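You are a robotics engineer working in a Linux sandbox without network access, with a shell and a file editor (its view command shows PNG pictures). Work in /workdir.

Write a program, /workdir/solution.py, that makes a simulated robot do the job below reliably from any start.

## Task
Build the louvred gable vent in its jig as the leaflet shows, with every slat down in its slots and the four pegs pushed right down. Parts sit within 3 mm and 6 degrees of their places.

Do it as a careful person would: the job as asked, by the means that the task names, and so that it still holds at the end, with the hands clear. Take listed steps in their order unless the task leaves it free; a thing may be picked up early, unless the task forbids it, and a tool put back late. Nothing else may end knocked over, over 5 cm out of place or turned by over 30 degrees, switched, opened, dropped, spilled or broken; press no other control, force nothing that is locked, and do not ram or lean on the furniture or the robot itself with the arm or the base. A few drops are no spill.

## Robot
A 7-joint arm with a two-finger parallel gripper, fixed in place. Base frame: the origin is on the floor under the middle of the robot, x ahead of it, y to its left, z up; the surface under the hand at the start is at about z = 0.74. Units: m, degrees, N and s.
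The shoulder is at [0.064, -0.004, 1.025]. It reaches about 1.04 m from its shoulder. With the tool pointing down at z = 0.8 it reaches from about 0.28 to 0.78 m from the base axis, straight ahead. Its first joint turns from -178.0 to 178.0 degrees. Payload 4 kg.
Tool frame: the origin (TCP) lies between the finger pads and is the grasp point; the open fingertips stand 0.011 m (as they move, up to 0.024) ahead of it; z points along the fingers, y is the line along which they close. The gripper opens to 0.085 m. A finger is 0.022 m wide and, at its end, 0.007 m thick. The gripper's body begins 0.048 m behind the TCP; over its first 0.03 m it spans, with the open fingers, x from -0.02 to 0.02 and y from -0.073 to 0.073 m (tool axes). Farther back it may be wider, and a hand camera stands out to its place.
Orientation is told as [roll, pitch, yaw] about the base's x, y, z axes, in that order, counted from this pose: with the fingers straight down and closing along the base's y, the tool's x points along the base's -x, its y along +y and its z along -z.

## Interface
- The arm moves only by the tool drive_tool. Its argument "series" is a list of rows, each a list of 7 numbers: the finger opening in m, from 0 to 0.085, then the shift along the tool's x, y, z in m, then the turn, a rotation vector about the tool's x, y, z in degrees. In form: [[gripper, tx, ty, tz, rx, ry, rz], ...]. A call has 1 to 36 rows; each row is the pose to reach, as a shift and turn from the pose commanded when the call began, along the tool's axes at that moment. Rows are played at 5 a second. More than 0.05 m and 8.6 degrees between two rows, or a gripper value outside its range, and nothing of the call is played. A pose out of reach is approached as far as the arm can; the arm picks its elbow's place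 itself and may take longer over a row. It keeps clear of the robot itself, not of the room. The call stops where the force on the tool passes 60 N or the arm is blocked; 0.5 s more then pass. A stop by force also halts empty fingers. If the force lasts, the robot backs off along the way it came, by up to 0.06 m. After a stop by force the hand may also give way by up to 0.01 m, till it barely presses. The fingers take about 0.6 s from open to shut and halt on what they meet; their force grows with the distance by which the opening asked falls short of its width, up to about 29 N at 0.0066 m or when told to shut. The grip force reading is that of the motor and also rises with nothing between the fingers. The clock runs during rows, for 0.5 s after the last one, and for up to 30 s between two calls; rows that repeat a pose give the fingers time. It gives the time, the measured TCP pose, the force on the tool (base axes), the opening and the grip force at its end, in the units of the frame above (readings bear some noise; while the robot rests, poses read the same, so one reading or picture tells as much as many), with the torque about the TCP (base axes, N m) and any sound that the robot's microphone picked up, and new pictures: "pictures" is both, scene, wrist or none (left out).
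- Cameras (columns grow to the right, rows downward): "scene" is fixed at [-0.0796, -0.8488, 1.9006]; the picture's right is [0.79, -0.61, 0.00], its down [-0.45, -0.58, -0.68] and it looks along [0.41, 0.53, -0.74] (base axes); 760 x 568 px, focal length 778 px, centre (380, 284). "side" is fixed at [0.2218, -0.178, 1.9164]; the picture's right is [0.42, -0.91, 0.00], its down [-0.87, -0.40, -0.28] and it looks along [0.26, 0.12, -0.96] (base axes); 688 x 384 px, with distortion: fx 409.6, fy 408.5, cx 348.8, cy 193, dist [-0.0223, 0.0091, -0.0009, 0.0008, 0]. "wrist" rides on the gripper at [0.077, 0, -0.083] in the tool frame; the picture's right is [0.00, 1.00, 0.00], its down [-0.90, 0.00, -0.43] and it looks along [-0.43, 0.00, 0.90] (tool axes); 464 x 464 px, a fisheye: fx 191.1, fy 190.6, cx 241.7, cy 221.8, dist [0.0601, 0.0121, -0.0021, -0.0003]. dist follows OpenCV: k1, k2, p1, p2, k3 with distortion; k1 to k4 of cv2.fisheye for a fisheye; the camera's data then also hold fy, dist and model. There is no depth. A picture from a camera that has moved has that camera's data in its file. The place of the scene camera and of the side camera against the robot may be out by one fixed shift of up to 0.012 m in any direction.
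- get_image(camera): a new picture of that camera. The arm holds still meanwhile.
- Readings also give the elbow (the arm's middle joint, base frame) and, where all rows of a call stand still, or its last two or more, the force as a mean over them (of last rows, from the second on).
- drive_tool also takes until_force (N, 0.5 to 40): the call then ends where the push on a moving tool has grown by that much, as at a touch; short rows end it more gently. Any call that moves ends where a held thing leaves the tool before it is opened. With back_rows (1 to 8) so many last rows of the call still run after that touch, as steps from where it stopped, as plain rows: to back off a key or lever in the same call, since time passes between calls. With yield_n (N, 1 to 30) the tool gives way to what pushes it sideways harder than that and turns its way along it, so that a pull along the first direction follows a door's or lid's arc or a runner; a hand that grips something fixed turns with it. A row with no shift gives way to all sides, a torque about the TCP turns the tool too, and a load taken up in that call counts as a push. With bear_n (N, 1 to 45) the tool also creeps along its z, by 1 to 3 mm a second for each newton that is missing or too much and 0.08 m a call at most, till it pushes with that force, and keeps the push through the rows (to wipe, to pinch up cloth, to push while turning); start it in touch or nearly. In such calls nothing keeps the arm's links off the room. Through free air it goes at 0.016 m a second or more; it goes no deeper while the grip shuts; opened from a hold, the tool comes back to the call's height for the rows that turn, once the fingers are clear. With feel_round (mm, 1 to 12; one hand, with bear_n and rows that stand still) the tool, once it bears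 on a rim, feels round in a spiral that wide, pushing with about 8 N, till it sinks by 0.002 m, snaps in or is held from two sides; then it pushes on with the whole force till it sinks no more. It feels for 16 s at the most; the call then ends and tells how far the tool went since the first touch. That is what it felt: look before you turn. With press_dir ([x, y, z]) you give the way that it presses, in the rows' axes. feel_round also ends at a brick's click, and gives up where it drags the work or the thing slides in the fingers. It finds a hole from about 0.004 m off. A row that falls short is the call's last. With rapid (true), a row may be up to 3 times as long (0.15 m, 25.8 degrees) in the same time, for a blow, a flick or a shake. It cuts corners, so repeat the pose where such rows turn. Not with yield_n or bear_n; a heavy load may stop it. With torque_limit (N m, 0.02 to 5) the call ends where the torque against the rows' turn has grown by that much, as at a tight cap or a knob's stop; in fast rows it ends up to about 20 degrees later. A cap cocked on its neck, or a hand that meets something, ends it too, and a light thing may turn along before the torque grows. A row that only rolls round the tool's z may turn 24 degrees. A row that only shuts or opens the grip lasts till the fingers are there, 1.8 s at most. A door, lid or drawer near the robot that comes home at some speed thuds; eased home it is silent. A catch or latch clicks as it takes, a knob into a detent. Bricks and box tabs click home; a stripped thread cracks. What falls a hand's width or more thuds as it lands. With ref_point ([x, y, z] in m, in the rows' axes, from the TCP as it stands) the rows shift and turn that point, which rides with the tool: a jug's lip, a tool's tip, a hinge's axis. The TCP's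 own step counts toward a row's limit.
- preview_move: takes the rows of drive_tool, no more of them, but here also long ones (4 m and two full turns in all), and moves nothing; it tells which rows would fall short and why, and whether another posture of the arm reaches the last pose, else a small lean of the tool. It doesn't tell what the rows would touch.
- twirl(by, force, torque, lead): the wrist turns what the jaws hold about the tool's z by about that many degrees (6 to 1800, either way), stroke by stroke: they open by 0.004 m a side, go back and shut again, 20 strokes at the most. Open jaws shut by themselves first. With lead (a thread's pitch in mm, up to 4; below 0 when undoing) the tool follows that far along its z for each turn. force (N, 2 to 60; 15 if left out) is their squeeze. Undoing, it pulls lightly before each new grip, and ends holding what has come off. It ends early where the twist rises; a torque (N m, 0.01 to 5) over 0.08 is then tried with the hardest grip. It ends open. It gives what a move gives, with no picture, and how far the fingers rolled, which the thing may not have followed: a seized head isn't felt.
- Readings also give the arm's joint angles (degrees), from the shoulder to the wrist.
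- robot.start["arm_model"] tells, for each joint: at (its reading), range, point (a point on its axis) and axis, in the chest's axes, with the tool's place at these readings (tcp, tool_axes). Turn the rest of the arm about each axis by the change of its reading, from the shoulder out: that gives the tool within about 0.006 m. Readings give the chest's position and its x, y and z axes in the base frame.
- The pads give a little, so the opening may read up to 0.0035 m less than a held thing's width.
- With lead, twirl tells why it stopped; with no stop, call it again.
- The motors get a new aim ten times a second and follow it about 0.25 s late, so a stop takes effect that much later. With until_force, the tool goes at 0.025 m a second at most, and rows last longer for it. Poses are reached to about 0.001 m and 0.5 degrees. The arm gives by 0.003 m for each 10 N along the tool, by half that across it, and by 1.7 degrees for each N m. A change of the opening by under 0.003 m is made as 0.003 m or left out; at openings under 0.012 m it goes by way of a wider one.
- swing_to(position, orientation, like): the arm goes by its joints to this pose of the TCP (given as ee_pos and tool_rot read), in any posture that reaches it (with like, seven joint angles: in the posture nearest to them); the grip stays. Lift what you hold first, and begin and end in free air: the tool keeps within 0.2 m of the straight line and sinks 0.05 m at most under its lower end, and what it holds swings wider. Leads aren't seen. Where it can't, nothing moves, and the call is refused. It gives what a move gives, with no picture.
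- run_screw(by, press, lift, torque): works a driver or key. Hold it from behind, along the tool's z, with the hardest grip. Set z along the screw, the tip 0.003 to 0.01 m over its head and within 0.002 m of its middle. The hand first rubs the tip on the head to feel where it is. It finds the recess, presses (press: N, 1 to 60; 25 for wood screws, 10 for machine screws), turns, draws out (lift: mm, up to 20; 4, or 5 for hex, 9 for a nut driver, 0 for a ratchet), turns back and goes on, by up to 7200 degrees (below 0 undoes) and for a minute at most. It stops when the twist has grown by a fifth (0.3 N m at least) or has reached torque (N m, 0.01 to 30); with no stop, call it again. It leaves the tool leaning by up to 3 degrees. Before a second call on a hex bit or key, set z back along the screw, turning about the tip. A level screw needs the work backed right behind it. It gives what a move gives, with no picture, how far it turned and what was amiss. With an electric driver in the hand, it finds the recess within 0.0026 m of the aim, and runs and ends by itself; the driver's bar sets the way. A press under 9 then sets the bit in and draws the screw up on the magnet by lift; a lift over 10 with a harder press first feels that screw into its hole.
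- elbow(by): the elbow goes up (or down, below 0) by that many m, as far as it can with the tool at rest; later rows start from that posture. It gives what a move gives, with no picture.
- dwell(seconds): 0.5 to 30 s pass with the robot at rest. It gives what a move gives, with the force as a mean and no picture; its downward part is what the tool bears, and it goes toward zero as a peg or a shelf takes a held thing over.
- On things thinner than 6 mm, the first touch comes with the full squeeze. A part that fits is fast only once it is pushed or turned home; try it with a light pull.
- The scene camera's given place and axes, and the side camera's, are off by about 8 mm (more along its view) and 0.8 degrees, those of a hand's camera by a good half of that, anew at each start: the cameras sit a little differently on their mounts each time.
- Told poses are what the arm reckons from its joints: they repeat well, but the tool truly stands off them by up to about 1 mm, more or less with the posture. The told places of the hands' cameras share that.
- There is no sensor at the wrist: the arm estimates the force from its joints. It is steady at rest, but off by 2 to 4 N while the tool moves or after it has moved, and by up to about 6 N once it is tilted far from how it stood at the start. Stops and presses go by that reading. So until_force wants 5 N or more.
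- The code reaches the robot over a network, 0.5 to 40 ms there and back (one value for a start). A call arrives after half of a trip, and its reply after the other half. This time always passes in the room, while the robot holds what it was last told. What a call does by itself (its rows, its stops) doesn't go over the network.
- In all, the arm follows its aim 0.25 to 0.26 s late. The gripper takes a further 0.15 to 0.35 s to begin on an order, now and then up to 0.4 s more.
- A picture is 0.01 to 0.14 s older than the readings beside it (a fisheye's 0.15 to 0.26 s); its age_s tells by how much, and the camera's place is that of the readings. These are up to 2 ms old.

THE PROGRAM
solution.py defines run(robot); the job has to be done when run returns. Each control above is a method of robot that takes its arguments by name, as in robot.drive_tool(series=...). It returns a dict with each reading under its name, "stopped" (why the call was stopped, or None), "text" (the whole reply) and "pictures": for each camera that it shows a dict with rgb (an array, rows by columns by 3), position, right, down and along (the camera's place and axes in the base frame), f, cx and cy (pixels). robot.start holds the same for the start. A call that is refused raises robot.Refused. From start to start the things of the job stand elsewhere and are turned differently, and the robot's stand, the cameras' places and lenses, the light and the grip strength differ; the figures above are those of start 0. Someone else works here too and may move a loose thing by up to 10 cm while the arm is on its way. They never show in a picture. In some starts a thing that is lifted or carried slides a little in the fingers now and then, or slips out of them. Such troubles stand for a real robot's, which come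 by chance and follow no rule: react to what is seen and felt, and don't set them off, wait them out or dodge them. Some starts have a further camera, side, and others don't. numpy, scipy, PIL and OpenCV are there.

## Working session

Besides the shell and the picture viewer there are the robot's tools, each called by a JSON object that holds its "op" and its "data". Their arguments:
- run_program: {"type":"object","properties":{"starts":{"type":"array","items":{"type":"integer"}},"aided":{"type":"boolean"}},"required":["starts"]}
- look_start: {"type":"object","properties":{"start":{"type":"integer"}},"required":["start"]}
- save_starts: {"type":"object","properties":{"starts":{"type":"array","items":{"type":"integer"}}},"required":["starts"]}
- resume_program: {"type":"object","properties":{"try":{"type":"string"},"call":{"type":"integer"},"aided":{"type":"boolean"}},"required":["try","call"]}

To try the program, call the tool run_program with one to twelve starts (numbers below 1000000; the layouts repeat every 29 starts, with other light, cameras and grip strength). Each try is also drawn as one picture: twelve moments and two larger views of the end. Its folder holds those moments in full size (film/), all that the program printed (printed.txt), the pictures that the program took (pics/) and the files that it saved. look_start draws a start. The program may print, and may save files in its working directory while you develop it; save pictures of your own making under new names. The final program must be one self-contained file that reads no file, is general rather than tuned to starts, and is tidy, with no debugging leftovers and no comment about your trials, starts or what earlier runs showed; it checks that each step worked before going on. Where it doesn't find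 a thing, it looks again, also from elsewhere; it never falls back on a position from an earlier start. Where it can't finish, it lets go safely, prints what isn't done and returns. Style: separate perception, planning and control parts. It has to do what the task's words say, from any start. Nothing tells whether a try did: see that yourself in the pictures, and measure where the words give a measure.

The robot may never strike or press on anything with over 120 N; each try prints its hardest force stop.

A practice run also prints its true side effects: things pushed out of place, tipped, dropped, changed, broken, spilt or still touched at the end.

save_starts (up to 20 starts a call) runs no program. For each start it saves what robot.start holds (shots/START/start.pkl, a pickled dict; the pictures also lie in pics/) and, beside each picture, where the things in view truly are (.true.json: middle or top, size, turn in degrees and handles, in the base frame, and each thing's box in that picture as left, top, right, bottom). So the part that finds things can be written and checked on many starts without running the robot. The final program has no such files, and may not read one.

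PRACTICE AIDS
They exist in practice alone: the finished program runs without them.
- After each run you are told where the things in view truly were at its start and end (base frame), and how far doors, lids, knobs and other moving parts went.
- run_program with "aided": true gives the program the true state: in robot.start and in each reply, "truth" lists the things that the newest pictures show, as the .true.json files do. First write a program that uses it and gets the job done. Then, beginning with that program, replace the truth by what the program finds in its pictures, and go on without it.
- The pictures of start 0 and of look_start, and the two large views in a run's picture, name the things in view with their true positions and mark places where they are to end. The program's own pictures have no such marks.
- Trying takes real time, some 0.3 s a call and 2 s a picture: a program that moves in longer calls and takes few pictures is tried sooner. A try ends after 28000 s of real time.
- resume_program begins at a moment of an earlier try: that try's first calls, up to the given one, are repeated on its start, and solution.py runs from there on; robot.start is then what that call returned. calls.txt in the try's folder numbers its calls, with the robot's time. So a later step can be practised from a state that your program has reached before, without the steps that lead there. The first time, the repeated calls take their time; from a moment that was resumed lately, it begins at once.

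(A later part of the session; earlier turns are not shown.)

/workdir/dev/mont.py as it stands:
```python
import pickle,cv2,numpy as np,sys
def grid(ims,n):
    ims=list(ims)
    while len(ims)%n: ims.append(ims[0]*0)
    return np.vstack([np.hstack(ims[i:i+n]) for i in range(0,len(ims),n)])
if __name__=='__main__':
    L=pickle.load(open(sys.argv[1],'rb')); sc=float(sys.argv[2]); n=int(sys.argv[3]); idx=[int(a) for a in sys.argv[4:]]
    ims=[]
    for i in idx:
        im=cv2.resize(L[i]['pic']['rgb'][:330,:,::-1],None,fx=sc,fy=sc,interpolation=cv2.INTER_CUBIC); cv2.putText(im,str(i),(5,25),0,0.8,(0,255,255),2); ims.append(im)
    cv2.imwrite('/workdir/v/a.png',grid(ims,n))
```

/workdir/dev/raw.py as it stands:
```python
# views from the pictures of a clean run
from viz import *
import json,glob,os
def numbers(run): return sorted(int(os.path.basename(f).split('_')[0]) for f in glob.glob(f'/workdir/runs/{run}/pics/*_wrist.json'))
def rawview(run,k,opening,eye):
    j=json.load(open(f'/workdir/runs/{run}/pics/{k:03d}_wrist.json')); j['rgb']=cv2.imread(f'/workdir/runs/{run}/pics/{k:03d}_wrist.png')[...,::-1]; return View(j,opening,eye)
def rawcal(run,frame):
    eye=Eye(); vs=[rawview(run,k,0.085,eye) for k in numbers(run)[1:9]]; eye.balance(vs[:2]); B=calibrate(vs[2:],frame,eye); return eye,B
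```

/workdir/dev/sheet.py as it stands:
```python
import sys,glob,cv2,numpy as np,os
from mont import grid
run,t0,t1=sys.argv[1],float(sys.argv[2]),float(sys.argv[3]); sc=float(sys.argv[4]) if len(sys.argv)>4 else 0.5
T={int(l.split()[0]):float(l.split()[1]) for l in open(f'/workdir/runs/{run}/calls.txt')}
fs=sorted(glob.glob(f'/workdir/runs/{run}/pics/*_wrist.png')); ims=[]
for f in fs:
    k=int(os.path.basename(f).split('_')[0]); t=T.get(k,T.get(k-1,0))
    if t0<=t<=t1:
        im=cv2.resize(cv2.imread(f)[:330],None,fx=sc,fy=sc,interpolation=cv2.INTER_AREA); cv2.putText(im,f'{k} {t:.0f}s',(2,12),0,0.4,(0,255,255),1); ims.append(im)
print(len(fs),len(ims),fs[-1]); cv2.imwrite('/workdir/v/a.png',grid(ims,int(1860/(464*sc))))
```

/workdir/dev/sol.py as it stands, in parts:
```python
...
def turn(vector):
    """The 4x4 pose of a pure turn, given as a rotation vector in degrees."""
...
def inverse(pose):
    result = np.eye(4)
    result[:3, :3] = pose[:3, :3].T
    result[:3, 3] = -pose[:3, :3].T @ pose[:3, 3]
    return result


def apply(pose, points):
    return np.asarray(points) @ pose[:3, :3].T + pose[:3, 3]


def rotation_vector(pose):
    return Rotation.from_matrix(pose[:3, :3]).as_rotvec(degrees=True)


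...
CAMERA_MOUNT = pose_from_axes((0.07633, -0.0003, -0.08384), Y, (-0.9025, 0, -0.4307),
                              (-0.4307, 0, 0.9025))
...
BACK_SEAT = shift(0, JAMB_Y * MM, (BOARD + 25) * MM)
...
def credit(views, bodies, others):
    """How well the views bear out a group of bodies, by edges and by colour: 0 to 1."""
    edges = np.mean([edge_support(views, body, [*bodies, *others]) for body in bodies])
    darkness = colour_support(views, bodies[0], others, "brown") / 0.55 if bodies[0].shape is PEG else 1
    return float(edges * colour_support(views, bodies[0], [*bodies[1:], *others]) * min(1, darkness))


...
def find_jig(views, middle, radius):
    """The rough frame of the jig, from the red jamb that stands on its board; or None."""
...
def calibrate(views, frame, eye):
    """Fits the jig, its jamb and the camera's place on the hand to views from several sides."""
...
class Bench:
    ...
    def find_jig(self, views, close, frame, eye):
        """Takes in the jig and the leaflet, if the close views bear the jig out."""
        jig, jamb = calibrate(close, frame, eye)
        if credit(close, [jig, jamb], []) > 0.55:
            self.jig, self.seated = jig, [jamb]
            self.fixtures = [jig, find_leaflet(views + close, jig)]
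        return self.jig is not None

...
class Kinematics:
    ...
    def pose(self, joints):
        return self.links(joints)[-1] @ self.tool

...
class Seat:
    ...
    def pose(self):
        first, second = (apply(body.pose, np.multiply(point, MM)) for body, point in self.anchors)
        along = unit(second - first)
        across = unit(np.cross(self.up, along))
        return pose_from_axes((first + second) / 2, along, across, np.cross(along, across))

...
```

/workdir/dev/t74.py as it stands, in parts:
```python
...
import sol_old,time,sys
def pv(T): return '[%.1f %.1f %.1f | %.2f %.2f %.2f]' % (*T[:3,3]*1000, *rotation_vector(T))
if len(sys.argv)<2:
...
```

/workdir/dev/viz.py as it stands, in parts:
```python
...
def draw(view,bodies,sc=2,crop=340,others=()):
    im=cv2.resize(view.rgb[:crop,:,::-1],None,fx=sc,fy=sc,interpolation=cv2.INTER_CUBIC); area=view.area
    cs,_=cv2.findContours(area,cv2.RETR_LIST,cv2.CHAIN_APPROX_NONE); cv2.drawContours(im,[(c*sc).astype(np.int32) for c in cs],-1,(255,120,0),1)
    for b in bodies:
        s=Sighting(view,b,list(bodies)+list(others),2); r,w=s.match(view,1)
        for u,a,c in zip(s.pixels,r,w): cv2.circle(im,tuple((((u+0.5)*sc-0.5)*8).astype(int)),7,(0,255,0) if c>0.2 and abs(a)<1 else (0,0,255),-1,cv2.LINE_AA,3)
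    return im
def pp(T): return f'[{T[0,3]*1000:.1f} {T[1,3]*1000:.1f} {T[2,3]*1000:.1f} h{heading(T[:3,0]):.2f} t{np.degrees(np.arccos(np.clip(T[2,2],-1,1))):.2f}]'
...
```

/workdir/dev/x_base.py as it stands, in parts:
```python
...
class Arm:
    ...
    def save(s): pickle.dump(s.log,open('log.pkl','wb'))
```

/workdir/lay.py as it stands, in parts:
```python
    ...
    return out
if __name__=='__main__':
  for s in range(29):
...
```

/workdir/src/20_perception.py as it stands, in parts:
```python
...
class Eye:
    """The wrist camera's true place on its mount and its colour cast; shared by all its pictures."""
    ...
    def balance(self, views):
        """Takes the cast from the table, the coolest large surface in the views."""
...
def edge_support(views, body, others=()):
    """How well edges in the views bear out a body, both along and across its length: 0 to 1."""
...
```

{"op": "run_program", "data": {"starts": [501,502,503,504,505,506,507,508,509,510,511,512]}}

```text
start 501: the program ran to its end; ended at 897 s after 382 calls; force stops 0; side effects: none; picture: runs/025_start501/film.png
truly, at the start (base frame, m): front jamb middle [0.319, -0.043, 0.765], turned -88.0 degrees; louvre slat middle [0.582, 0.345, 0.776], turned -84.0 degrees; louvre slat middle [0.586, 0.309, 0.776], turned -84.0 degrees; louvre slat middle [0.589, 0.273, 0.776], turned -84.0 degrees; louvre slat middle [0.593, 0.237, 0.776], turned -84.0 degrees; louvre slat middle [0.596, 0.201, 0.776], turned -84.0 degrees; louvre slat middle [0.6, 0.165, 0.776], turned -84.0 degrees; notched rail middle [0.515, -0.342, 0.765], turned -9.0 degrees; notched rail middle [0.731, -0.404, 0.765], turned -149.0 degrees; cover strip middle [0.467, -0.67, 0.747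], turned 178.0 degrees; cover strip middle [0.484, -0.527, 0.747], turned 177.0 degrees; tall peg middle [0.416, 0.278, 0.79], turned -106.0 degrees; tall peg middle [0.406, 0.243, 0.79], turned -106.0 degrees; tall peg middle [0.397, 0.209, 0.79], turned -106.0 degrees; tall peg middle [0.387, 0.174, 0.79], turned -106.0 degrees; narrow peg block middle [0.401, 0.226, 0.756], turned -106.0 degrees
truly, at the end (base frame, m): front jamb middle [0.458, -0.13, 0.777], turned -90.0 degrees; louvre slat middle [0.536, -0.221, 0.777], turned -90.0 degrees; louvre slat middle [0.535, -0.183, 0.777], turned -90.0 degrees; louvre slat middle [0.536, -0.145, 0.777], turned -90.0 degrees; louvre slat middle [0.536, -0.107, 0.777], turned -90.0 degrees; louvre slat middle [0.536, -0.069, 0.777], turned -90.0 degrees; louvre slat middle [0.536, -0.031, 0.777], turned -90.0 degrees; notched rail middle [0.536, -0.27, 0.777], turned 0.0 degrees; notched rail middle [0.535, 0.01, 0.777], turned -180.0 degrees; cover strip middle [0.458, -0.13, 0.81], turned -90.0 degrees; cover strip middle [0.613, -0.129, 0.81], turned -90.0 degrees; tall peg middle [0.612, -0.27, 0.795], turned -104.0 degrees; tall peg middle [0.612, 0.01, 0.794], turned -105.0 degrees; tall peg middle [0.458, -0.27, 0.794], turned -92.0 degrees; tall peg middle [0.458, 0.01, 0.795], turned -91.0 degrees; back jamb middle [0.612, -0.13, 0.777], turned -90.0 degrees

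start 502: the program ran to its end; ended at 878 s after 372 calls; force stops 0; side effects: none; picture: runs/025_start502/film.png
truly, at the start (base frame, m): front jamb middle [0.328, 0.22, 0.765], turned -51.0 degrees; louvre slat middle [0.142, 0.662, 0.776], turned -10.0 degrees; louvre slat middle [0.177, 0.656, 0.776], turned -10.0 degrees; louvre slat middle [0.213, 0.65, 0.776], turned -10.0 degrees; louvre slat middle [0.248, 0.644, 0.776], turned -10.0 degrees; louvre slat middle [0.284, 0.638, 0.776], turned -10.0 degrees; louvre slat middle [0.319, 0.632, 0.776], turned -10.0 degrees; notched rail middle [0.558, 0.202, 0.765], turned 47.0 degrees; notched rail middle [0.599, 0.136, 0.765], turned -131.0 degrees; cover strip middle [0.785, 0.006, 0.747], turned -167.0 degrees; cover strip middle [0.656, 0.084, 0.747], turned 44.0 degrees; tall peg middle [0.161, 0.508, 0.79], turned -80.0 degrees; tall peg middle [0.167, 0.472, 0.79], turned -80.0 degrees; tall peg middle [0.173, 0.437, 0.79], turned -80.0 degrees; tall peg middle [0.18, 0.402, 0.79], turned -80.0 degrees; narrow peg block middle [0.17, 0.455, 0.756], turned -80.0 degrees
truly, at the end (base frame, m): front jamb middle [0.381, 0.339, 0.777], turned -45.0 degrees; louvre slat middle [0.5, 0.329, 0.777], turned -45.0 degrees; louvre slat middle [0.473, 0.356, 0.777], turned -45.0 degrees; louvre slat middle [0.446, 0.383, 0.777], turned -45.0 degrees; louvre slat middle [0.419, 0.409, 0.777], turned -45.0 degrees; louvre slat middle [0.392, 0.436, 0.777], turned -45.0 degrees; louvre slat middle [0.366, 0.463, 0.777], turned -45.0 degrees; notched rail middle [0.535, 0.294, 0.777], turned 45.0 degrees; notched rail middle [0.336, 0.492, 0.777], turned -135.0 degrees; cover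 strip middle [0.381, 0.339, 0.81], turned -45.0 degrees; cover strip middle [0.49, 0.448, 0.81], turned 135.0 degrees; tall peg middle [0.282, 0.437, 0.795], turned 134.0 degrees; tall peg middle [0.48, 0.24, 0.795], turned 133.0 degrees; tall peg middle [0.391, 0.546, 0.795], turned 133.0 degrees; tall peg middle [0.589, 0.348, 0.795], turned 134.0 degrees; narrow peg block middle [0.17, 0.455, 0.756], turned -80.0 degrees

start 503: the program ran to its end; ended at 858 s after 367 calls; force stops 0; side effects: none; picture: runs/025_start503/film.png
truly, at the start (base frame, m): front jamb middle [0.399, 0.294, 0.765], turned -38.0 degrees; louvre slat middle [0.24, 0.71, 0.776], turned -43.0 degrees; louvre slat middle [0.266, 0.685, 0.776], turned -43.0 degrees; louvre slat middle [0.292, 0.66, 0.776], turned -43.0 degrees; louvre slat middle [0.318, 0.636, 0.776], turned -43.0 degrees; louvre slat middle [0.345, 0.611, 0.776], turned -43.0 degrees; louvre slat middle [0.371, 0.586, 0.776], turned -43.0 degrees; notched rail middle [0.713, 0.249, 0.765], turned 43.0 degrees; notched rail middle [0.68, 0.127, 0.765], turned 44.0 degrees; cover strip middle [0.782, 0.127, 0.747], turned 49.0 degrees; cover strip middle [0.834, 0.012, 0.747], turned -142.0 degrees; tall peg middle [0.143, 0.478, 0.79], turned -24.0 degrees; tall peg middle [0.176, 0.463, 0.79], turned -24.0 degrees; tall peg middle [0.209, 0.449, 0.79], turned -24.0 degrees; tall peg middle [0.242, 0.434, 0.79], turned -24.0 degrees; narrow peg block middle [0.192, 0.456, 0.756], turned -24.0 degrees
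truly, at the end (base frame, m): front jamb middle [0.451, 0.339, 0.777], turned -45.0 degrees; louvre slat middle [0.57, 0.329, 0.777], turned -45.0 degrees; louvre slat middle [0.544, 0.356, 0.777], turned -45.0 degrees; louvre slat middle [0.517, 0.383, 0.777], turned -45.0 degrees; louvre slat middle [0.49, 0.41, 0.777], turned -45.0 degrees; louvre slat middle [0.463, 0.437, 0.777], turned -45.0 degrees; louvre slat middle [0.436, 0.464, 0.777], turned -45.0 degrees; notched rail middle [0.407, 0.492, 0.777], turned 45.0 degrees; notched rail middle [0.605, 0.294, 0.777], turned 45.0 degrees; cover strip middle [0.56, 0.448, 0.81], turned 135.0 degrees; cover strip middle [0.452, 0.339, 0.81], turned -45.0 degrees; tall peg middle [0.659, 0.349, 0.794], turned 5.0 degrees; tall peg middle [0.461, 0.547, 0.795], turned -43.0 degrees; tall peg middle [0.55, 0.24, 0.795], turned -42.0 degrees; tall peg middle [0.352, 0.438, 0.795], turned -27.0 degrees; narrow peg block middle [0.192, 0.456, 0.756], turned -24.0 degrees

start 504: the program ran to its end; ended at 911 s after 391 calls; force stops 0; side effects: none; picture: runs/025_start504/film.png
truly, at the start (base frame, m): front jamb middle [0.355, -0.047, 0.765], turned -71.0 degrees; louvre slat middle [0.517, 0.381, 0.776], turned -85.0 degrees; louvre slat middle [0.521, 0.345, 0.776], turned -85.0 degrees; louvre slat middle [0.524, 0.31, 0.776], turned -85.0 degrees; louvre slat middle [0.527, 0.274, 0.776], turned -85.0 degrees; louvre slat middle [0.53, 0.238, 0.776], turned -85.0 degrees; louvre slat middle [0.534, 0.202, 0.776], turned -85.0 degrees; notched rail middle [0.468, -0.295, 0.765], turned 161.0 degrees; notched rail middle [0.479, -0.407, 0.765], turned 12.0 degrees; cover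 strip middle [0.526, -0.613, 0.747], turned -13.0 degrees; cover strip middle [0.499, -0.504, 0.747], turned 2.0 degrees; tall peg middle [0.402, 0.268, 0.79], turned -88.0 degrees; tall peg middle [0.403, 0.232, 0.79], turned -88.0 degrees; tall peg middle [0.404, 0.196, 0.79], turned -88.0 degrees; tall peg middle [0.405, 0.16, 0.79], turned -88.0 degrees; narrow peg block middle [0.403, 0.214, 0.756], turned -88.0 degrees
truly, at the end (base frame, m): front jamb middle [0.458, -0.08, 0.777], turned -90.0 degrees; louvre slat middle [0.535, 0.019, 0.777], turned -90.0 degrees; louvre slat middle [0.536, -0.019, 0.777], turned -90.0 degrees; louvre slat middle [0.536, -0.057, 0.777], turned -90.0 degrees; louvre slat middle [0.536, -0.095, 0.777], turned -90.0 degrees; louvre slat middle [0.536, -0.133, 0.777], turned -90.0 degrees; louvre slat middle [0.536, -0.171, 0.777], turned -90.0 degrees; notched rail middle [0.535, 0.061, 0.777], turned 180.0 degrees; notched rail middle [0.536, -0.22, 0.777], turned 0.0 degrees; cover strip middle [0.459, -0.079, 0.81], turned 90.0 degrees; cover strip middle [0.612, -0.08, 0.81], turned 90.0 degrees; tall peg middle [0.458, 0.061, 0.795], turned 116.0 degrees; tall peg middle [0.459, -0.219, 0.795], turned 88.0 degrees; tall peg middle [0.612, 0.06, 0.795], turned 92.0 degrees; tall peg middle [0.612, -0.219, 0.795], turned 91.0 degrees; narrow peg block middle [0.403, 0.214, 0.756], turned -88.0 degrees
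Trouble with peg 4: it slipped out of the fingers.

start 505: the program ran to its end; ended at 1273 s after 428 calls; force stops 0; side effects: none; picture: runs/025_start505/film.png
truly, at the start (base frame, m): front jamb middle [0.381, 0.169, 0.765], turned -36.0 degrees; louvre slat middle [0.231, 0.626, 0.776], turned -49.0 degrees; louvre slat middle [0.255, 0.598, 0.776], turned -49.0 degrees; louvre slat middle [0.278, 0.571, 0.776], turned -49.0 degrees; louvre slat middle [0.302, 0.544, 0.776], turned -49.0 degrees; louvre slat middle [0.326, 0.517, 0.776], turned -49.0 degrees; louvre slat middle [0.349, 0.49, 0.776], turned -49.0 degrees; notched rail middle [0.699, 0.179, 0.765], turned 37.0 degrees; notched rail middle [0.688, 0.088, 0.765], turned 45.0 degrees; cover strip middle [0.793, -0.068, 0.747], turned -148.0 degrees; cover strip middle [0.756, 0.064, 0.747], turned 50.0 degrees; tall peg middle [0.21, 0.457, 0.79], turned -69.0 degrees; tall peg middle [0.223, 0.423, 0.79], turned -69.0 degrees; tall peg middle [0.236, 0.39, 0.79], turned -69.0 degrees; tall peg middle [0.249, 0.356, 0.79], turned -69.0 degrees; narrow peg block middle [0.23, 0.406, 0.756], turned -69.0 degrees
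truly, at the end (base frame, m): front jamb middle [0.101, -0.214, 0.058], turned 54.0 degrees; louvre slat middle [0.231, 0.626, 0.776], turned -49.0 degrees; louvre slat middle [0.255, 0.598, 0.776], turned -49.0 degrees; louvre slat middle [0.278, 0.571, 0.776], turned -49.0 degrees; louvre slat middle [0.302, 0.544, 0.776], turned -49.0 degrees; louvre slat middle [0.326, 0.517, 0.776], turned -49.0 degrees; louvre slat middle [0.349, 0.49, 0.776], turned -49.0 degrees; notched rail middle [0.699, 0.179, 0.765], turned 37.0 degrees; notched rail middle [0.688, 0.088, 0.765], turned 45.0 degrees; cover strip middle [0.793, -0.068, 0.747], turned -148.0 degrees; cover strip middle [0.756, 0.064, 0.747], turned 50.0 degrees; tall peg middle [0.21, 0.457, 0.79], turned -69.0 degrees; tall peg middle [0.223, 0.423, 0.79], turned -69.0 degrees; tall peg middle [0.236, 0.39, 0.79], turned -69.0 degrees; tall peg middle [0.249, 0.356, 0.79], turned -69.0 degrees
Trouble with front jamb: it doesn't go in.
Trouble with front jamb: it doesn't go in.
Trouble with front jamb: it doesn't go in.
Trouble with front jamb: it slipped out of the fingers.
Trouble with front jamb: it slipped out of the fingers.
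Trouble with front jamb: it is not where it was.
Not done: front jamb and all steps after it, because no part can be brought there.

start 506: the program ran to its end; ended at 945 s after 398 calls; force stops 0; side effects: none; picture: runs/025_start506/film.png
truly, at the start (base frame, m): front jamb middle [0.378, -0.052, 0.765], turned -99.0 degrees; louvre slat middle [0.677, 0.424, 0.776], turned -118.0 degrees; louvre slat middle [0.66, 0.392, 0.776], turned -118.0 degrees; louvre slat middle [0.644, 0.36, 0.776], turned -118.0 degrees; louvre slat middle [0.627, 0.328, 0.776], turned -118.0 degrees; louvre slat middle [0.61, 0.296, 0.776], turned -118.0 degrees; louvre slat middle [0.593, 0.265, 0.776], turned -118.0 degrees; notched rail middle [0.547, -0.25, 0.765], turned -15.0 degrees; notched rail middle [0.502, -0.327, 0.765], turned 6.0 degrees; cover strip middle [0.459, -0.398, 0.747], turned -1.0 degrees; cover strip middle [0.482, -0.501, 0.747], turned 1.0 degrees; tall peg middle [0.426, 0.319, 0.79], turned -116.0 degrees; tall peg middle [0.41, 0.287, 0.79], turned -116.0 degrees; tall peg middle [0.395, 0.254, 0.79], turned -116.0 degrees; tall peg middle [0.379, 0.222, 0.79], turned -116.0 degrees; back jamb middle [0.612, -0.03, 0.777], turned -90.0 degrees
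truly, at the end (base frame, m): front jamb middle [0.458, -0.03, 0.777], turned -90.0 degrees; louvre slat middle [0.536, -0.121, 0.777], turned -90.0 degrees; louvre slat middle [0.536, -0.083, 0.777], turned -90.0 degrees; louvre slat middle [0.536, 0.069, 0.777], turned 90.0 degrees; louvre slat middle [0.536, 0.031, 0.777], turned 90.0 degrees; louvre slat middle [0.536, -0.007, 0.777], turned 90.0 degrees; louvre slat middle [0.536, -0.045, 0.777], turned 90.0 degrees; notched rail middle [0.536, 0.111, 0.777], turned 0.0 degrees; notched rail middle [0.536, -0.169, 0.777], turned 0.0 degrees; cover strip middle [0.613, -0.03, 0.81], turned 90.0 degrees; cover strip middle [0.459, -0.029, 0.81], turned 90.0 degrees; tall peg middle [0.612, -0.169, 0.794], turned -121.0 degrees; tall peg middle [0.613, 0.11, 0.795], turned -105.0 degrees; tall peg middle [0.458, -0.169, 0.795], turned -105.0 degrees; tall peg middle [0.459, 0.111, 0.795], turned -105.0 degrees; narrow peg block middle [0.402, 0.27, 0.756], turned -116.0 degrees
Trouble with slat 1: it is not where it was.
Trouble with slat 2: it is not where it was.

start 507: the program ran to its end; ended at 887 s after 372 calls; force stops 0; side effects: none; picture: runs/025_start507/film.png
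truly, at the start (base frame, m): front jamb middle [0.448, 0.2, 0.765], turned -44.0 degrees; louvre slat middle [0.174, 0.764, 0.776], turned -66.0 degrees; louvre slat middle [0.189, 0.732, 0.776], turned -66.0 degrees; louvre slat middle [0.203, 0.699, 0.776], turned -66.0 degrees; louvre slat middle [0.218, 0.666, 0.776], turned -66.0 degrees; louvre slat middle [0.233, 0.633, 0.776], turned -66.0 degrees; louvre slat middle [0.248, 0.6, 0.776], turned -66.0 degrees; notched rail middle [0.557, 0.27, 0.765], turned 17.0 degrees; notched rail middle [0.685, 0.214, 0.765], turned 54.0 degrees; cover strip middle [0.847, 0.2, 0.747], turned -134.0 degrees; cover strip middle [0.695, 0.125, 0.747], turned 45.0 degrees; tall peg middle [0.122, 0.566, 0.79], turned -64.0 degrees; tall peg middle [0.137, 0.534, 0.79], turned -64.0 degrees; tall peg middle [0.153, 0.501, 0.79], turned -64.0 degrees; tall peg middle [0.169, 0.469, 0.79], turned -64.0 degrees; narrow peg block middle [0.145, 0.517, 0.756], turned -64.0 degrees
truly, at the end (base frame, m): front jamb middle [0.381, 0.409, 0.777], turned -45.0 degrees; louvre slat middle [0.499, 0.399, 0.777], turned -45.0 degrees; louvre slat middle [0.473, 0.427, 0.777], turned -45.0 degrees; louvre slat middle [0.446, 0.453, 0.777], turned -45.0 degrees; louvre slat middle [0.365, 0.534, 0.777], turned 135.0 degrees; louvre slat middle [0.391, 0.507, 0.777], turned 135.0 degrees; louvre slat middle [0.419, 0.48, 0.777], turned 135.0 degrees; notched rail middle [0.336, 0.563, 0.777], turned 45.0 degrees; notched rail middle [0.534, 0.365, 0.777], turned 45.0 degrees; cover strip middle [0.381, 0.409, 0.81], turned -45.0 degrees; cover strip middle [0.489, 0.519, 0.81], turned 135.0 degrees; tall peg middle [0.589, 0.42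, 0.795], turned -59.0 degrees; tall peg middle [0.39, 0.617, 0.795], turned 18.0 degrees; tall peg middle [0.48, 0.31, 0.795], turned -58.0 degrees; tall peg middle [0.282, 0.508, 0.795], turned -50.0 degrees; narrow peg block middle [0.145, 0.518, 0.756], turned -64.0 degrees

start 508: the program ran to its end; ended at 971 s after 414 calls; force stops 0; side effects: none; picture: runs/025_start508/film.png
truly, at the start (base frame, m): front jamb middle [0.321, -0.27, 0.765], turned -83.0 degrees; louvre slat middle [0.508, 0.233, 0.776], turned -66.0 degrees; louvre slat middle [0.523, 0.201, 0.776], turned -66.0 degrees; louvre slat middle [0.538, 0.168, 0.776], turned -66.0 degrees; louvre slat middle [0.552, 0.135, 0.776], turned -66.0 degrees; louvre slat middle [0.567, 0.102, 0.776], turned -66.0 degrees; louvre slat middle [0.582, 0.069, 0.776], turned -66.0 degrees; notched rail middle [0.524, -0.406, 0.765], turned 169.0 degrees; notched rail middle [0.604, -0.486, 0.765], turned -9.0 degrees; cover strip middle [0.508, -0.711, 0.747], turned -9.0 degrees; cover strip middle [0.448, -0.567, 0.747], turned -2.0 degrees; tall peg middle [0.335, 0.095, 0.79], turned -78.0 degrees; tall peg middle [0.343, 0.06, 0.79], turned -78.0 degrees; tall peg middle [0.35, 0.024, 0.79], turned -78.0 degrees; tall peg middle [0.358, -0.011, 0.79], turned -78.0 degrees; slat block middle [0.545, 0.151, 0.753], turned -66.0 degrees
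truly, at the end (base frame, m): front jamb middle [0.458, -0.18, 0.777], turned -90.0 degrees; louvre slat middle [0.536, -0.081, 0.777], turned -90.0 degrees; louvre slat middle [0.536, -0.119, 0.777], turned -90.0 degrees; louvre slat middle [0.536, -0.157, 0.777], turned -90.0 degrees; louvre slat middle [0.535, -0.195, 0.777], turned -90.0 degrees; louvre slat middle [0.534, -0.233, 0.777], turned -90.0 degrees; louvre slat middle [0.535, -0.271, 0.777], turned -90.0 degrees; notched rail middle [0.536, -0.32, 0.777], turned -180.0 degrees; notched rail middle [0.536, -0.04, 0.777], turned 0.0 degrees; cover strip middle [0.459, -0.18, 0.81], turned 90.0 degrees; cover strip middle [0.613, -0.18, 0.81], turned 90.0 degrees; tall peg middle [0.612, -0.32, 0.794], turned -99.0 degrees; tall peg middle [0.613, -0.04, 0.795], turned -97.0 degrees; tall peg middle [0.459, -0.32, 0.795], turned -99.0 degrees; tall peg middle [0.458, -0.04, 0.794], turned -97.0 degrees; narrow peg block middle [0.347, 0.042, 0.756], turned -78.0 degrees
Trouble with slat 5: it slipped out of the fingers.
Trouble with slat 5: it is not where it was.

start 509: the program ran to its end; ended at 941 s after 400 calls; force stops 0; side effects: none; picture: runs/025_start509/film.png
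truly, at the start (base frame, m): front jamb middle [0.326, -0.026, 0.765], turned 94.0 degrees; louvre slat middle [0.618, 0.452, 0.776], turned -94.0 degrees; louvre slat middle [0.616, 0.416, 0.776], turned -94.0 degrees; louvre slat middle [0.614, 0.38, 0.776], turned -94.0 degrees; louvre slat middle [0.611, 0.344, 0.776], turned -94.0 degrees; louvre slat middle [0.609, 0.308, 0.776], turned -94.0 degrees; louvre slat middle [0.607, 0.272, 0.776], turned -94.0 degrees; notched rail middle [0.506, -0.222, 0.765], turned 8.0 degrees; notched rail middle [0.476, -0.29, 0.765], turned 1.0 degrees; cover strip middle [0.532, -0.352, 0.747], turned 0.0 degrees; cover strip middle [0.469, -0.458, 0.747], turned 178.0 degrees; tall peg middle [0.417, 0.378, 0.79], turned -89.0 degrees; tall peg middle [0.418, 0.342, 0.79], turned -89.0 degrees; tall peg middle [0.418, 0.306, 0.79], turned -89.0 degrees; tall peg middle [0.419, 0.27, 0.79], turned -89.0 degrees; narrow peg block middle [0.418, 0.324, 0.756], turned -89.0 degrees
truly, at the end (base frame, m): front jamb middle [0.458, 0.02, 0.777], turned -90.0 degrees; louvre slat middle [0.536, 0.081, 0.777], turned -90.0 degrees; louvre slat middle [0.536, 0.119, 0.777], turned 90.0 degrees; louvre slat middle [0.536, 0.043, 0.777], turned -90.0 degrees; louvre slat middle [0.536, 0.005, 0.777], turned -90.0 degrees; louvre slat middle [0.536, -0.033, 0.777], turned -90.0 degrees; louvre slat middle [0.536, -0.071, 0.777], turned -90.0 degrees; notched rail middle [0.536, 0.16, 0.777], turned 0.0 degrees; notched rail middle [0.536, -0.12, 0.777], turned 0.0 degrees; cover strip middle [0.613, 0.02, 0.81], turned 90.0 degrees; cover strip middle [0.459, 0.021, 0.81], turned -90.0 degrees; tall peg middle [0.613, -0.12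, 0.795], turned -88.0 degrees; tall peg middle [0.613, 0.16, 0.795], turned 0.0 degrees; tall peg middle [0.459, -0.119, 0.795], turned -96.0 degrees; tall peg middle [0.459, 0.16, 0.795], turned -96.0 degrees; narrow peg block middle [0.418, 0.324, 0.756], turned -89.0 degrees
Trouble with slat 1: it is not where it was.
Trouble with peg 2: it slipped out of the fingers.

start 510: the program ran to its end; ended at 908 s after 393 calls; force stops 0; side effects: none; picture: runs/025_start510/film.png
truly, at the start (base frame, m): front jamb middle [0.427, 0.273, 0.765], turned -38.0 degrees; louvre slat middle [0.251, 0.696, 0.776], turned -46.0 degrees; louvre slat middle [0.276, 0.67, 0.776], turned -46.0 degrees; louvre slat middle [0.301, 0.644, 0.776], turned -46.0 degrees; louvre slat middle [0.326, 0.618, 0.776], turned -46.0 degrees; louvre slat middle [0.351, 0.593, 0.776], turned -46.0 degrees; louvre slat middle [0.376, 0.567, 0.776], turned -46.0 degrees; notched rail middle [0.679, 0.241, 0.765], turned 50.0 degrees; notched rail middle [0.712, 0.184, 0.765], turned 42.0 degrees; cover strip middle [0.734, 0.13, 0.747], turned 45.0 degrees; cover strip middle [0.853, 0.055, 0.747], turned 42.0 degrees; tall peg middle [0.15, 0.533, 0.79], turned -37.0 degrees; tall peg middle [0.179, 0.512, 0.79], turned -37.0 degrees; tall peg middle [0.208, 0.49, 0.79], turned -37.0 degrees; tall peg middle [0.236, 0.468, 0.79], turned -37.0 degrees; narrow peg block middle [0.193, 0.501, 0.756], turned -37.0 degrees
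truly, at the end (base frame, m): front jamb middle [0.451, 0.338, 0.777], turned -45.0 degrees; louvre slat middle [0.543, 0.355, 0.777], turned -45.0 degrees; louvre slat middle [0.57, 0.329, 0.777], turned -45.0 degrees; louvre slat middle [0.436, 0.463, 0.777], turned -45.0 degrees; louvre slat middle [0.463, 0.436, 0.777], turned -45.0 degrees; louvre slat middle [0.49, 0.41, 0.777], turned -45.0 degrees; louvre slat middle [0.516, 0.382, 0.777], turned -45.0 degrees; notched rail middle [0.406, 0.492, 0.777], turned 45.0 degrees; notched rail middle [0.605, 0.294, 0.777], turned 45.0 degrees; cover strip middle [0.559, 0.448, 0.81], turned 135.0 degrees; cover strip middle [0.451, 0.338, 0.81], turned 135.0 degrees; tall peg middle [0.352, 0.437, 0.795], turned 135.0 degrees; tall peg middle [0.55, 0.239, 0.794], turned 134.0 degrees; tall peg middle [0.46, 0.546, 0.795], turned 136.0 degrees; tall peg middle [0.659, 0.349, 0.795], turned 164.0 degrees; narrow peg block middle [0.193, 0.501, 0.756], turned -37.0 degrees
Trouble with slat 1: it is not where it was.
Trouble with slat 2: it is not where it was.

start 511: the program ran to its end; ended at 898 s after 383 calls; force stops 0; side effects: none; picture: runs/025_start511/film.png
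truly, at the start (base frame, m): front jamb middle [0.385, 0.209, 0.765], turned -52.0 degrees; louvre slat middle [0.212, 0.697, 0.776], turned -46.0 degrees; louvre slat middle [0.237, 0.671, 0.776], turned -46.0 degrees; louvre slat middle [0.262, 0.645, 0.776], turned -46.0 degrees; louvre slat middle [0.287, 0.619, 0.776], turned -46.0 degrees; louvre slat middle [0.311, 0.593, 0.776], turned -46.0 degrees; louvre slat middle [0.336, 0.567, 0.776], turned -46.0 degrees; notched rail middle [0.617, 0.116, 0.765], turned 33.0 degrees; notched rail middle [0.696, 0.079, 0.765], turned 43.0 degrees; cover strip middle [0.77, 0.06, 0.747], turned 39.0 degrees; cover strip middle [0.829, -0.063, 0.747], turned -140.0 degrees; tall peg middle [0.127, 0.457, 0.79], turned -24.0 degrees; tall peg middle [0.16, 0.442, 0.79], turned -24.0 degrees; tall peg middle [0.193, 0.427, 0.79], turned -24.0 degrees; tall peg middle [0.226, 0.413, 0.79], turned -24.0 degrees; narrow peg block middle [0.177, 0.435, 0.756], turned -24.0 degrees
truly, at the end (base frame, m): front jamb middle [0.451, 0.268, 0.777], turned -45.0 degrees; louvre slat middle [0.463, 0.366, 0.777], turned -45.0 degrees; louvre slat middle [0.436, 0.393, 0.777], turned -45.0 degrees; louvre slat middle [0.489, 0.339, 0.777], turned -45.0 degrees; louvre slat middle [0.517, 0.313, 0.777], turned -45.0 degrees; louvre slat middle [0.544, 0.286, 0.777], turned -45.0 degrees; louvre slat middle [0.57, 0.259, 0.777], turned -45.0 degrees; notched rail middle [0.605, 0.224, 0.777], turned 45.0 degrees; notched rail middle [0.407, 0.422, 0.777], turned 45.0 degrees; cover strip middle [0.56, 0.377, 0.81], turned 135.0 degrees; cover strip middle [0.452, 0.268, 0.81], turned -45.0 degrees; tall peg middle [0.353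, 0.367, 0.795], turned 136.0 degrees; tall peg middle [0.551, 0.169, 0.795], turned 140.0 degrees; tall peg middle [0.461, 0.476, 0.795], turned 136.0 degrees; tall peg middle [0.659, 0.278, 0.795], turned 140.0 degrees; back jamb middle [0.56, 0.377, 0.777], turned -45.0 degrees
Trouble with slat 1: it is not where it was.

start 512: the program ran to its end; ended at 894 s after 383 calls; force stops 0; side effects: none; picture: runs/025_start512/film.png
truly, at the start (base frame, m): front jamb middle [0.482, 0.201, 0.765], turned -50.0 degrees; louvre slat middle [0.248, 0.626, 0.776], turned -30.0 degrees; louvre slat middle [0.279, 0.608, 0.776], turned -30.0 degrees; louvre slat middle [0.31, 0.59, 0.776], turned -30.0 degrees; louvre slat middle [0.341, 0.572, 0.776], turned -30.0 degrees; louvre slat middle [0.373, 0.555, 0.776], turned -30.0 degrees; louvre slat middle [0.404, 0.537, 0.776], turned -30.0 degrees; notched rail middle [0.771, 0.198, 0.765], turned 62.0 degrees; notched rail middle [0.74, 0.05, 0.765], turned 46.0 degrees; cover strip middle [0.814, 0.04, 0.747], turned 43.0 degrees; cover strip middle [0.92, -0.038, 0.747], turned -113.0 degrees; tall peg middle [0.252, 0.464, 0.79], turned -43.0 degrees; tall peg middle [0.278, 0.44, 0.79], turned -43.0 degrees; tall peg middle [0.305, 0.416, 0.79], turned -43.0 degrees; tall peg middle [0.331, 0.391, 0.79], turned -43.0 degrees; narrow peg block middle [0.291, 0.428, 0.756], turned -43.0 degrees
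truly, at the end (base frame, m): front jamb middle [0.522, 0.268, 0.777], turned -45.0 degrees; louvre slat middle [0.507, 0.393, 0.777], turned -45.0 degrees; louvre slat middle [0.534, 0.366, 0.777], turned -45.0 degrees; louvre slat middle [0.561, 0.339, 0.777], turned -45.0 degrees; louvre slat middle [0.587, 0.312, 0.777], turned -45.0 degrees; louvre slat middle [0.614, 0.285, 0.777], turned -45.0 degrees; louvre slat middle [0.641, 0.258, 0.777], turned -45.0 degrees; notched rail middle [0.478, 0.422, 0.777], turned 45.0 degrees; notched rail middle [0.675, 0.223, 0.777], turned 45.0 degrees; cover strip middle [0.63, 0.377, 0.81], turned 135.0 degrees; cover strip middle [0.522, 0.268, 0.81], turned -45.0 degrees; tall peg middle [0.73, 0.278, 0.794], turned 3.0 degrees; tall peg middle [0.532, 0.476, 0.795], turned -40.0 degrees; tall peg middle [0.621, 0.168, 0.794], turned -41.0 degrees; tall peg middle [0.423, 0.367, 0.795], turned -41.0 degrees; narrow peg block middle [0.291, 0.428, 0.756], turned -43.0 degrees
```

```bash
cd /workdir/dev; cp ../solution.py clean_025.py; cp -r ../src src_v8; python3 sheet.py 025_start505 60 480 0.5
```

```text
176 48 /workdir/runs/025_start505/pics/480_wrist.png
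```

View /workdir/v/a.png

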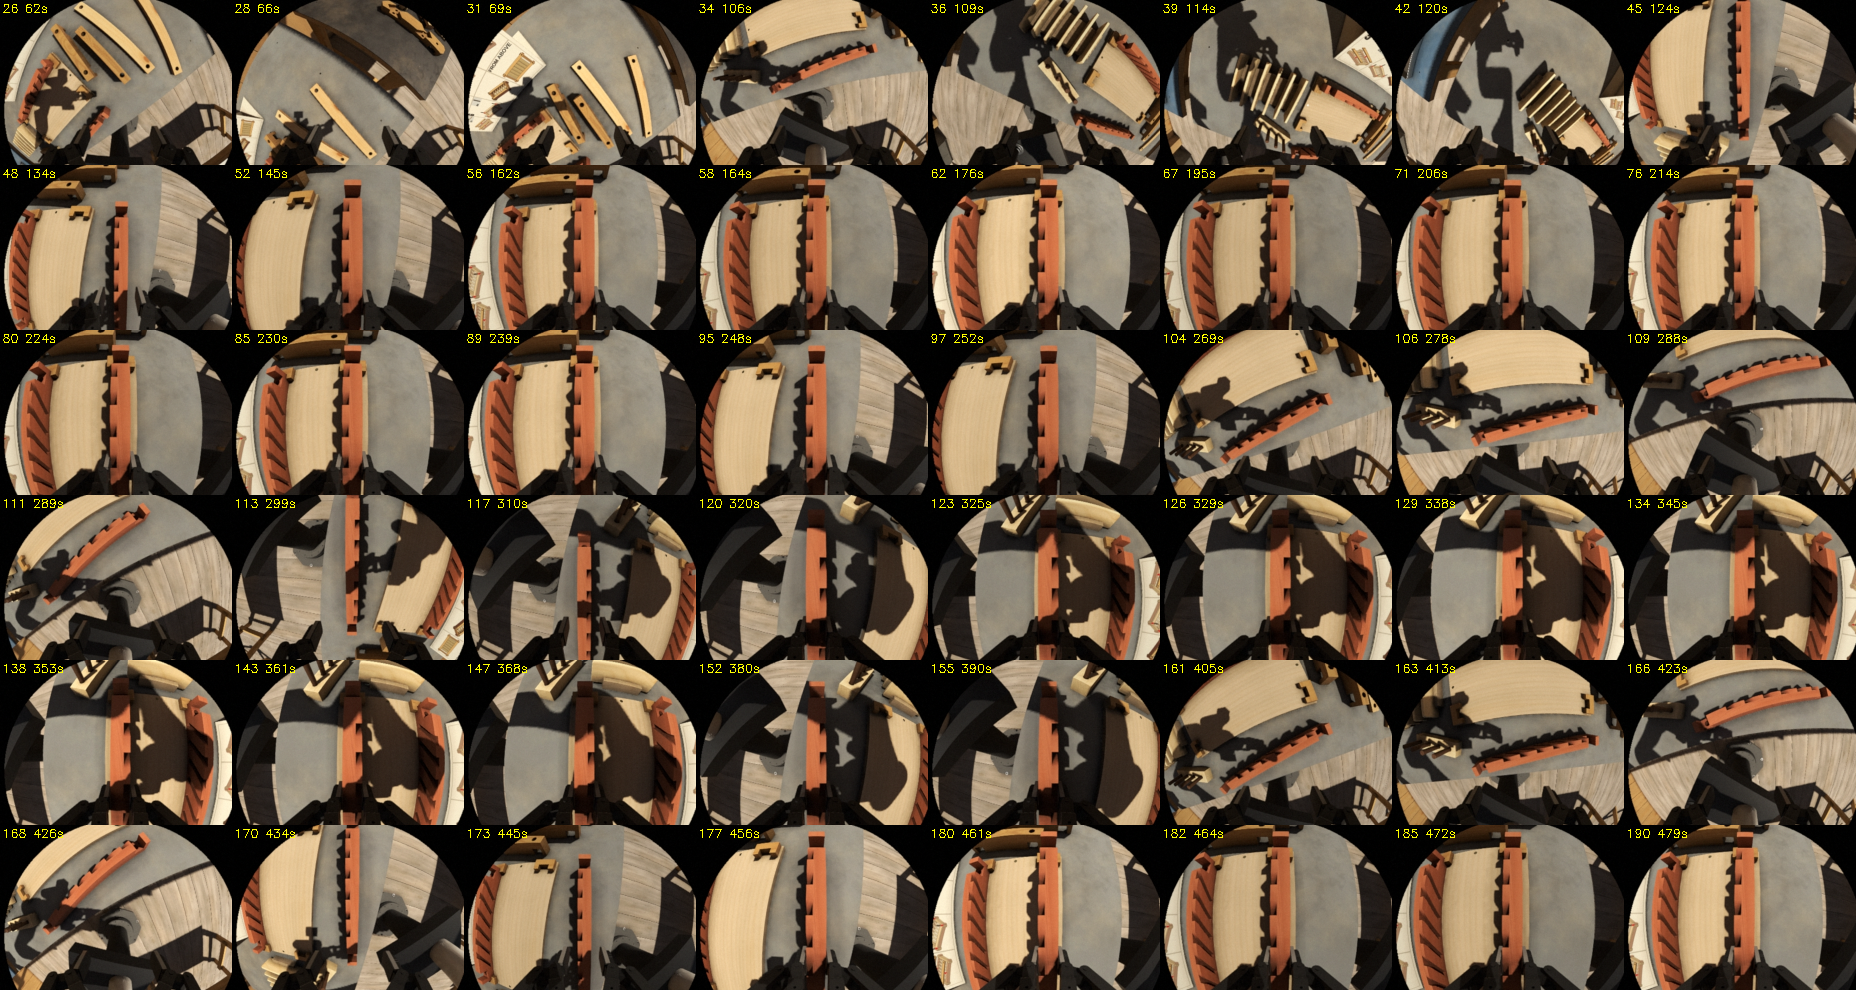

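```bash
cd /workdir/dev; cat > t75.py <<'E'
from raw import *
import sys
def pv(T): return '[%.1f %.1f %.1f | %.2f %.2f %.2f]' % (*T[:3,3]*1000, *rotation_vector(T))
def survey(run):
    ks=numbers(run)[1:]; eye=Eye(); views=[]
    for n,az in enumerate((25,-25,75,-75)):
        views.append(rawview(run,ks[n],0.085,eye)); eye.balance(views)
        axis=np.array([0.064,-0.004,0])*0
        frame=find_jig(views[-2:],axis+apply(turn(az*Z),0.3*X),0.75) if n else None
        if frame is not None: break
    close=[rawview(run,k,0.085,eye) for k in ks[n+1:n+7]]
    return eye,views,close,frame
if __name__=='__main__':
  for run in sys.argv[1:]:
    eye,views,close,frame=survey(run); B=calibrate(close,frame,eye)
    print(run,pp(frame),pp(B[0].pose),'jamb',pv(inverse(B[0].pose@BACK_SEAT)@B[1].pose),'eye',pv(inverse(CAMERA_MOUNT)@eye.pose),'%.2f'%credit(close,B,[]),['%.2f'%edge_support(close,b,B) for b in B],'slack',np.abs([v.slack[:3,3] for v in close]).max()*1000,flush=True)
  save([draw(v,B,1.3,336) for v in close],3)
E
OMP_NUM_THREADS=1 python3 t75.py 025_start511 025_start505
```

```text
025_start511 [504.2 323.1 740.0 h-44.60 t0.00] [506.0 322.1 739.9 h-44.89 t0.00] jamb [-0.1 -0.1 0.2 | -0.00 -0.00 0.02] eye [0.9 -3.3 -6.4 | -0.24 0.27 -0.07] 0.85 ['0.95', '0.89'] slack 0.3712388656365954
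025_start505 [502.5 316.9 740.0 h-45.08 t0.00] [506.3 322.1 739.9 h-44.92 t0.00] jamb [-0.1 -0.1 0.1 | -0.00 -0.00 0.02] eye [1.2 -0.4 -16.4 | -0.29 0.15 -0.13] 0.86 ['0.94', '0.86'] slack 0.41819158112545496
```

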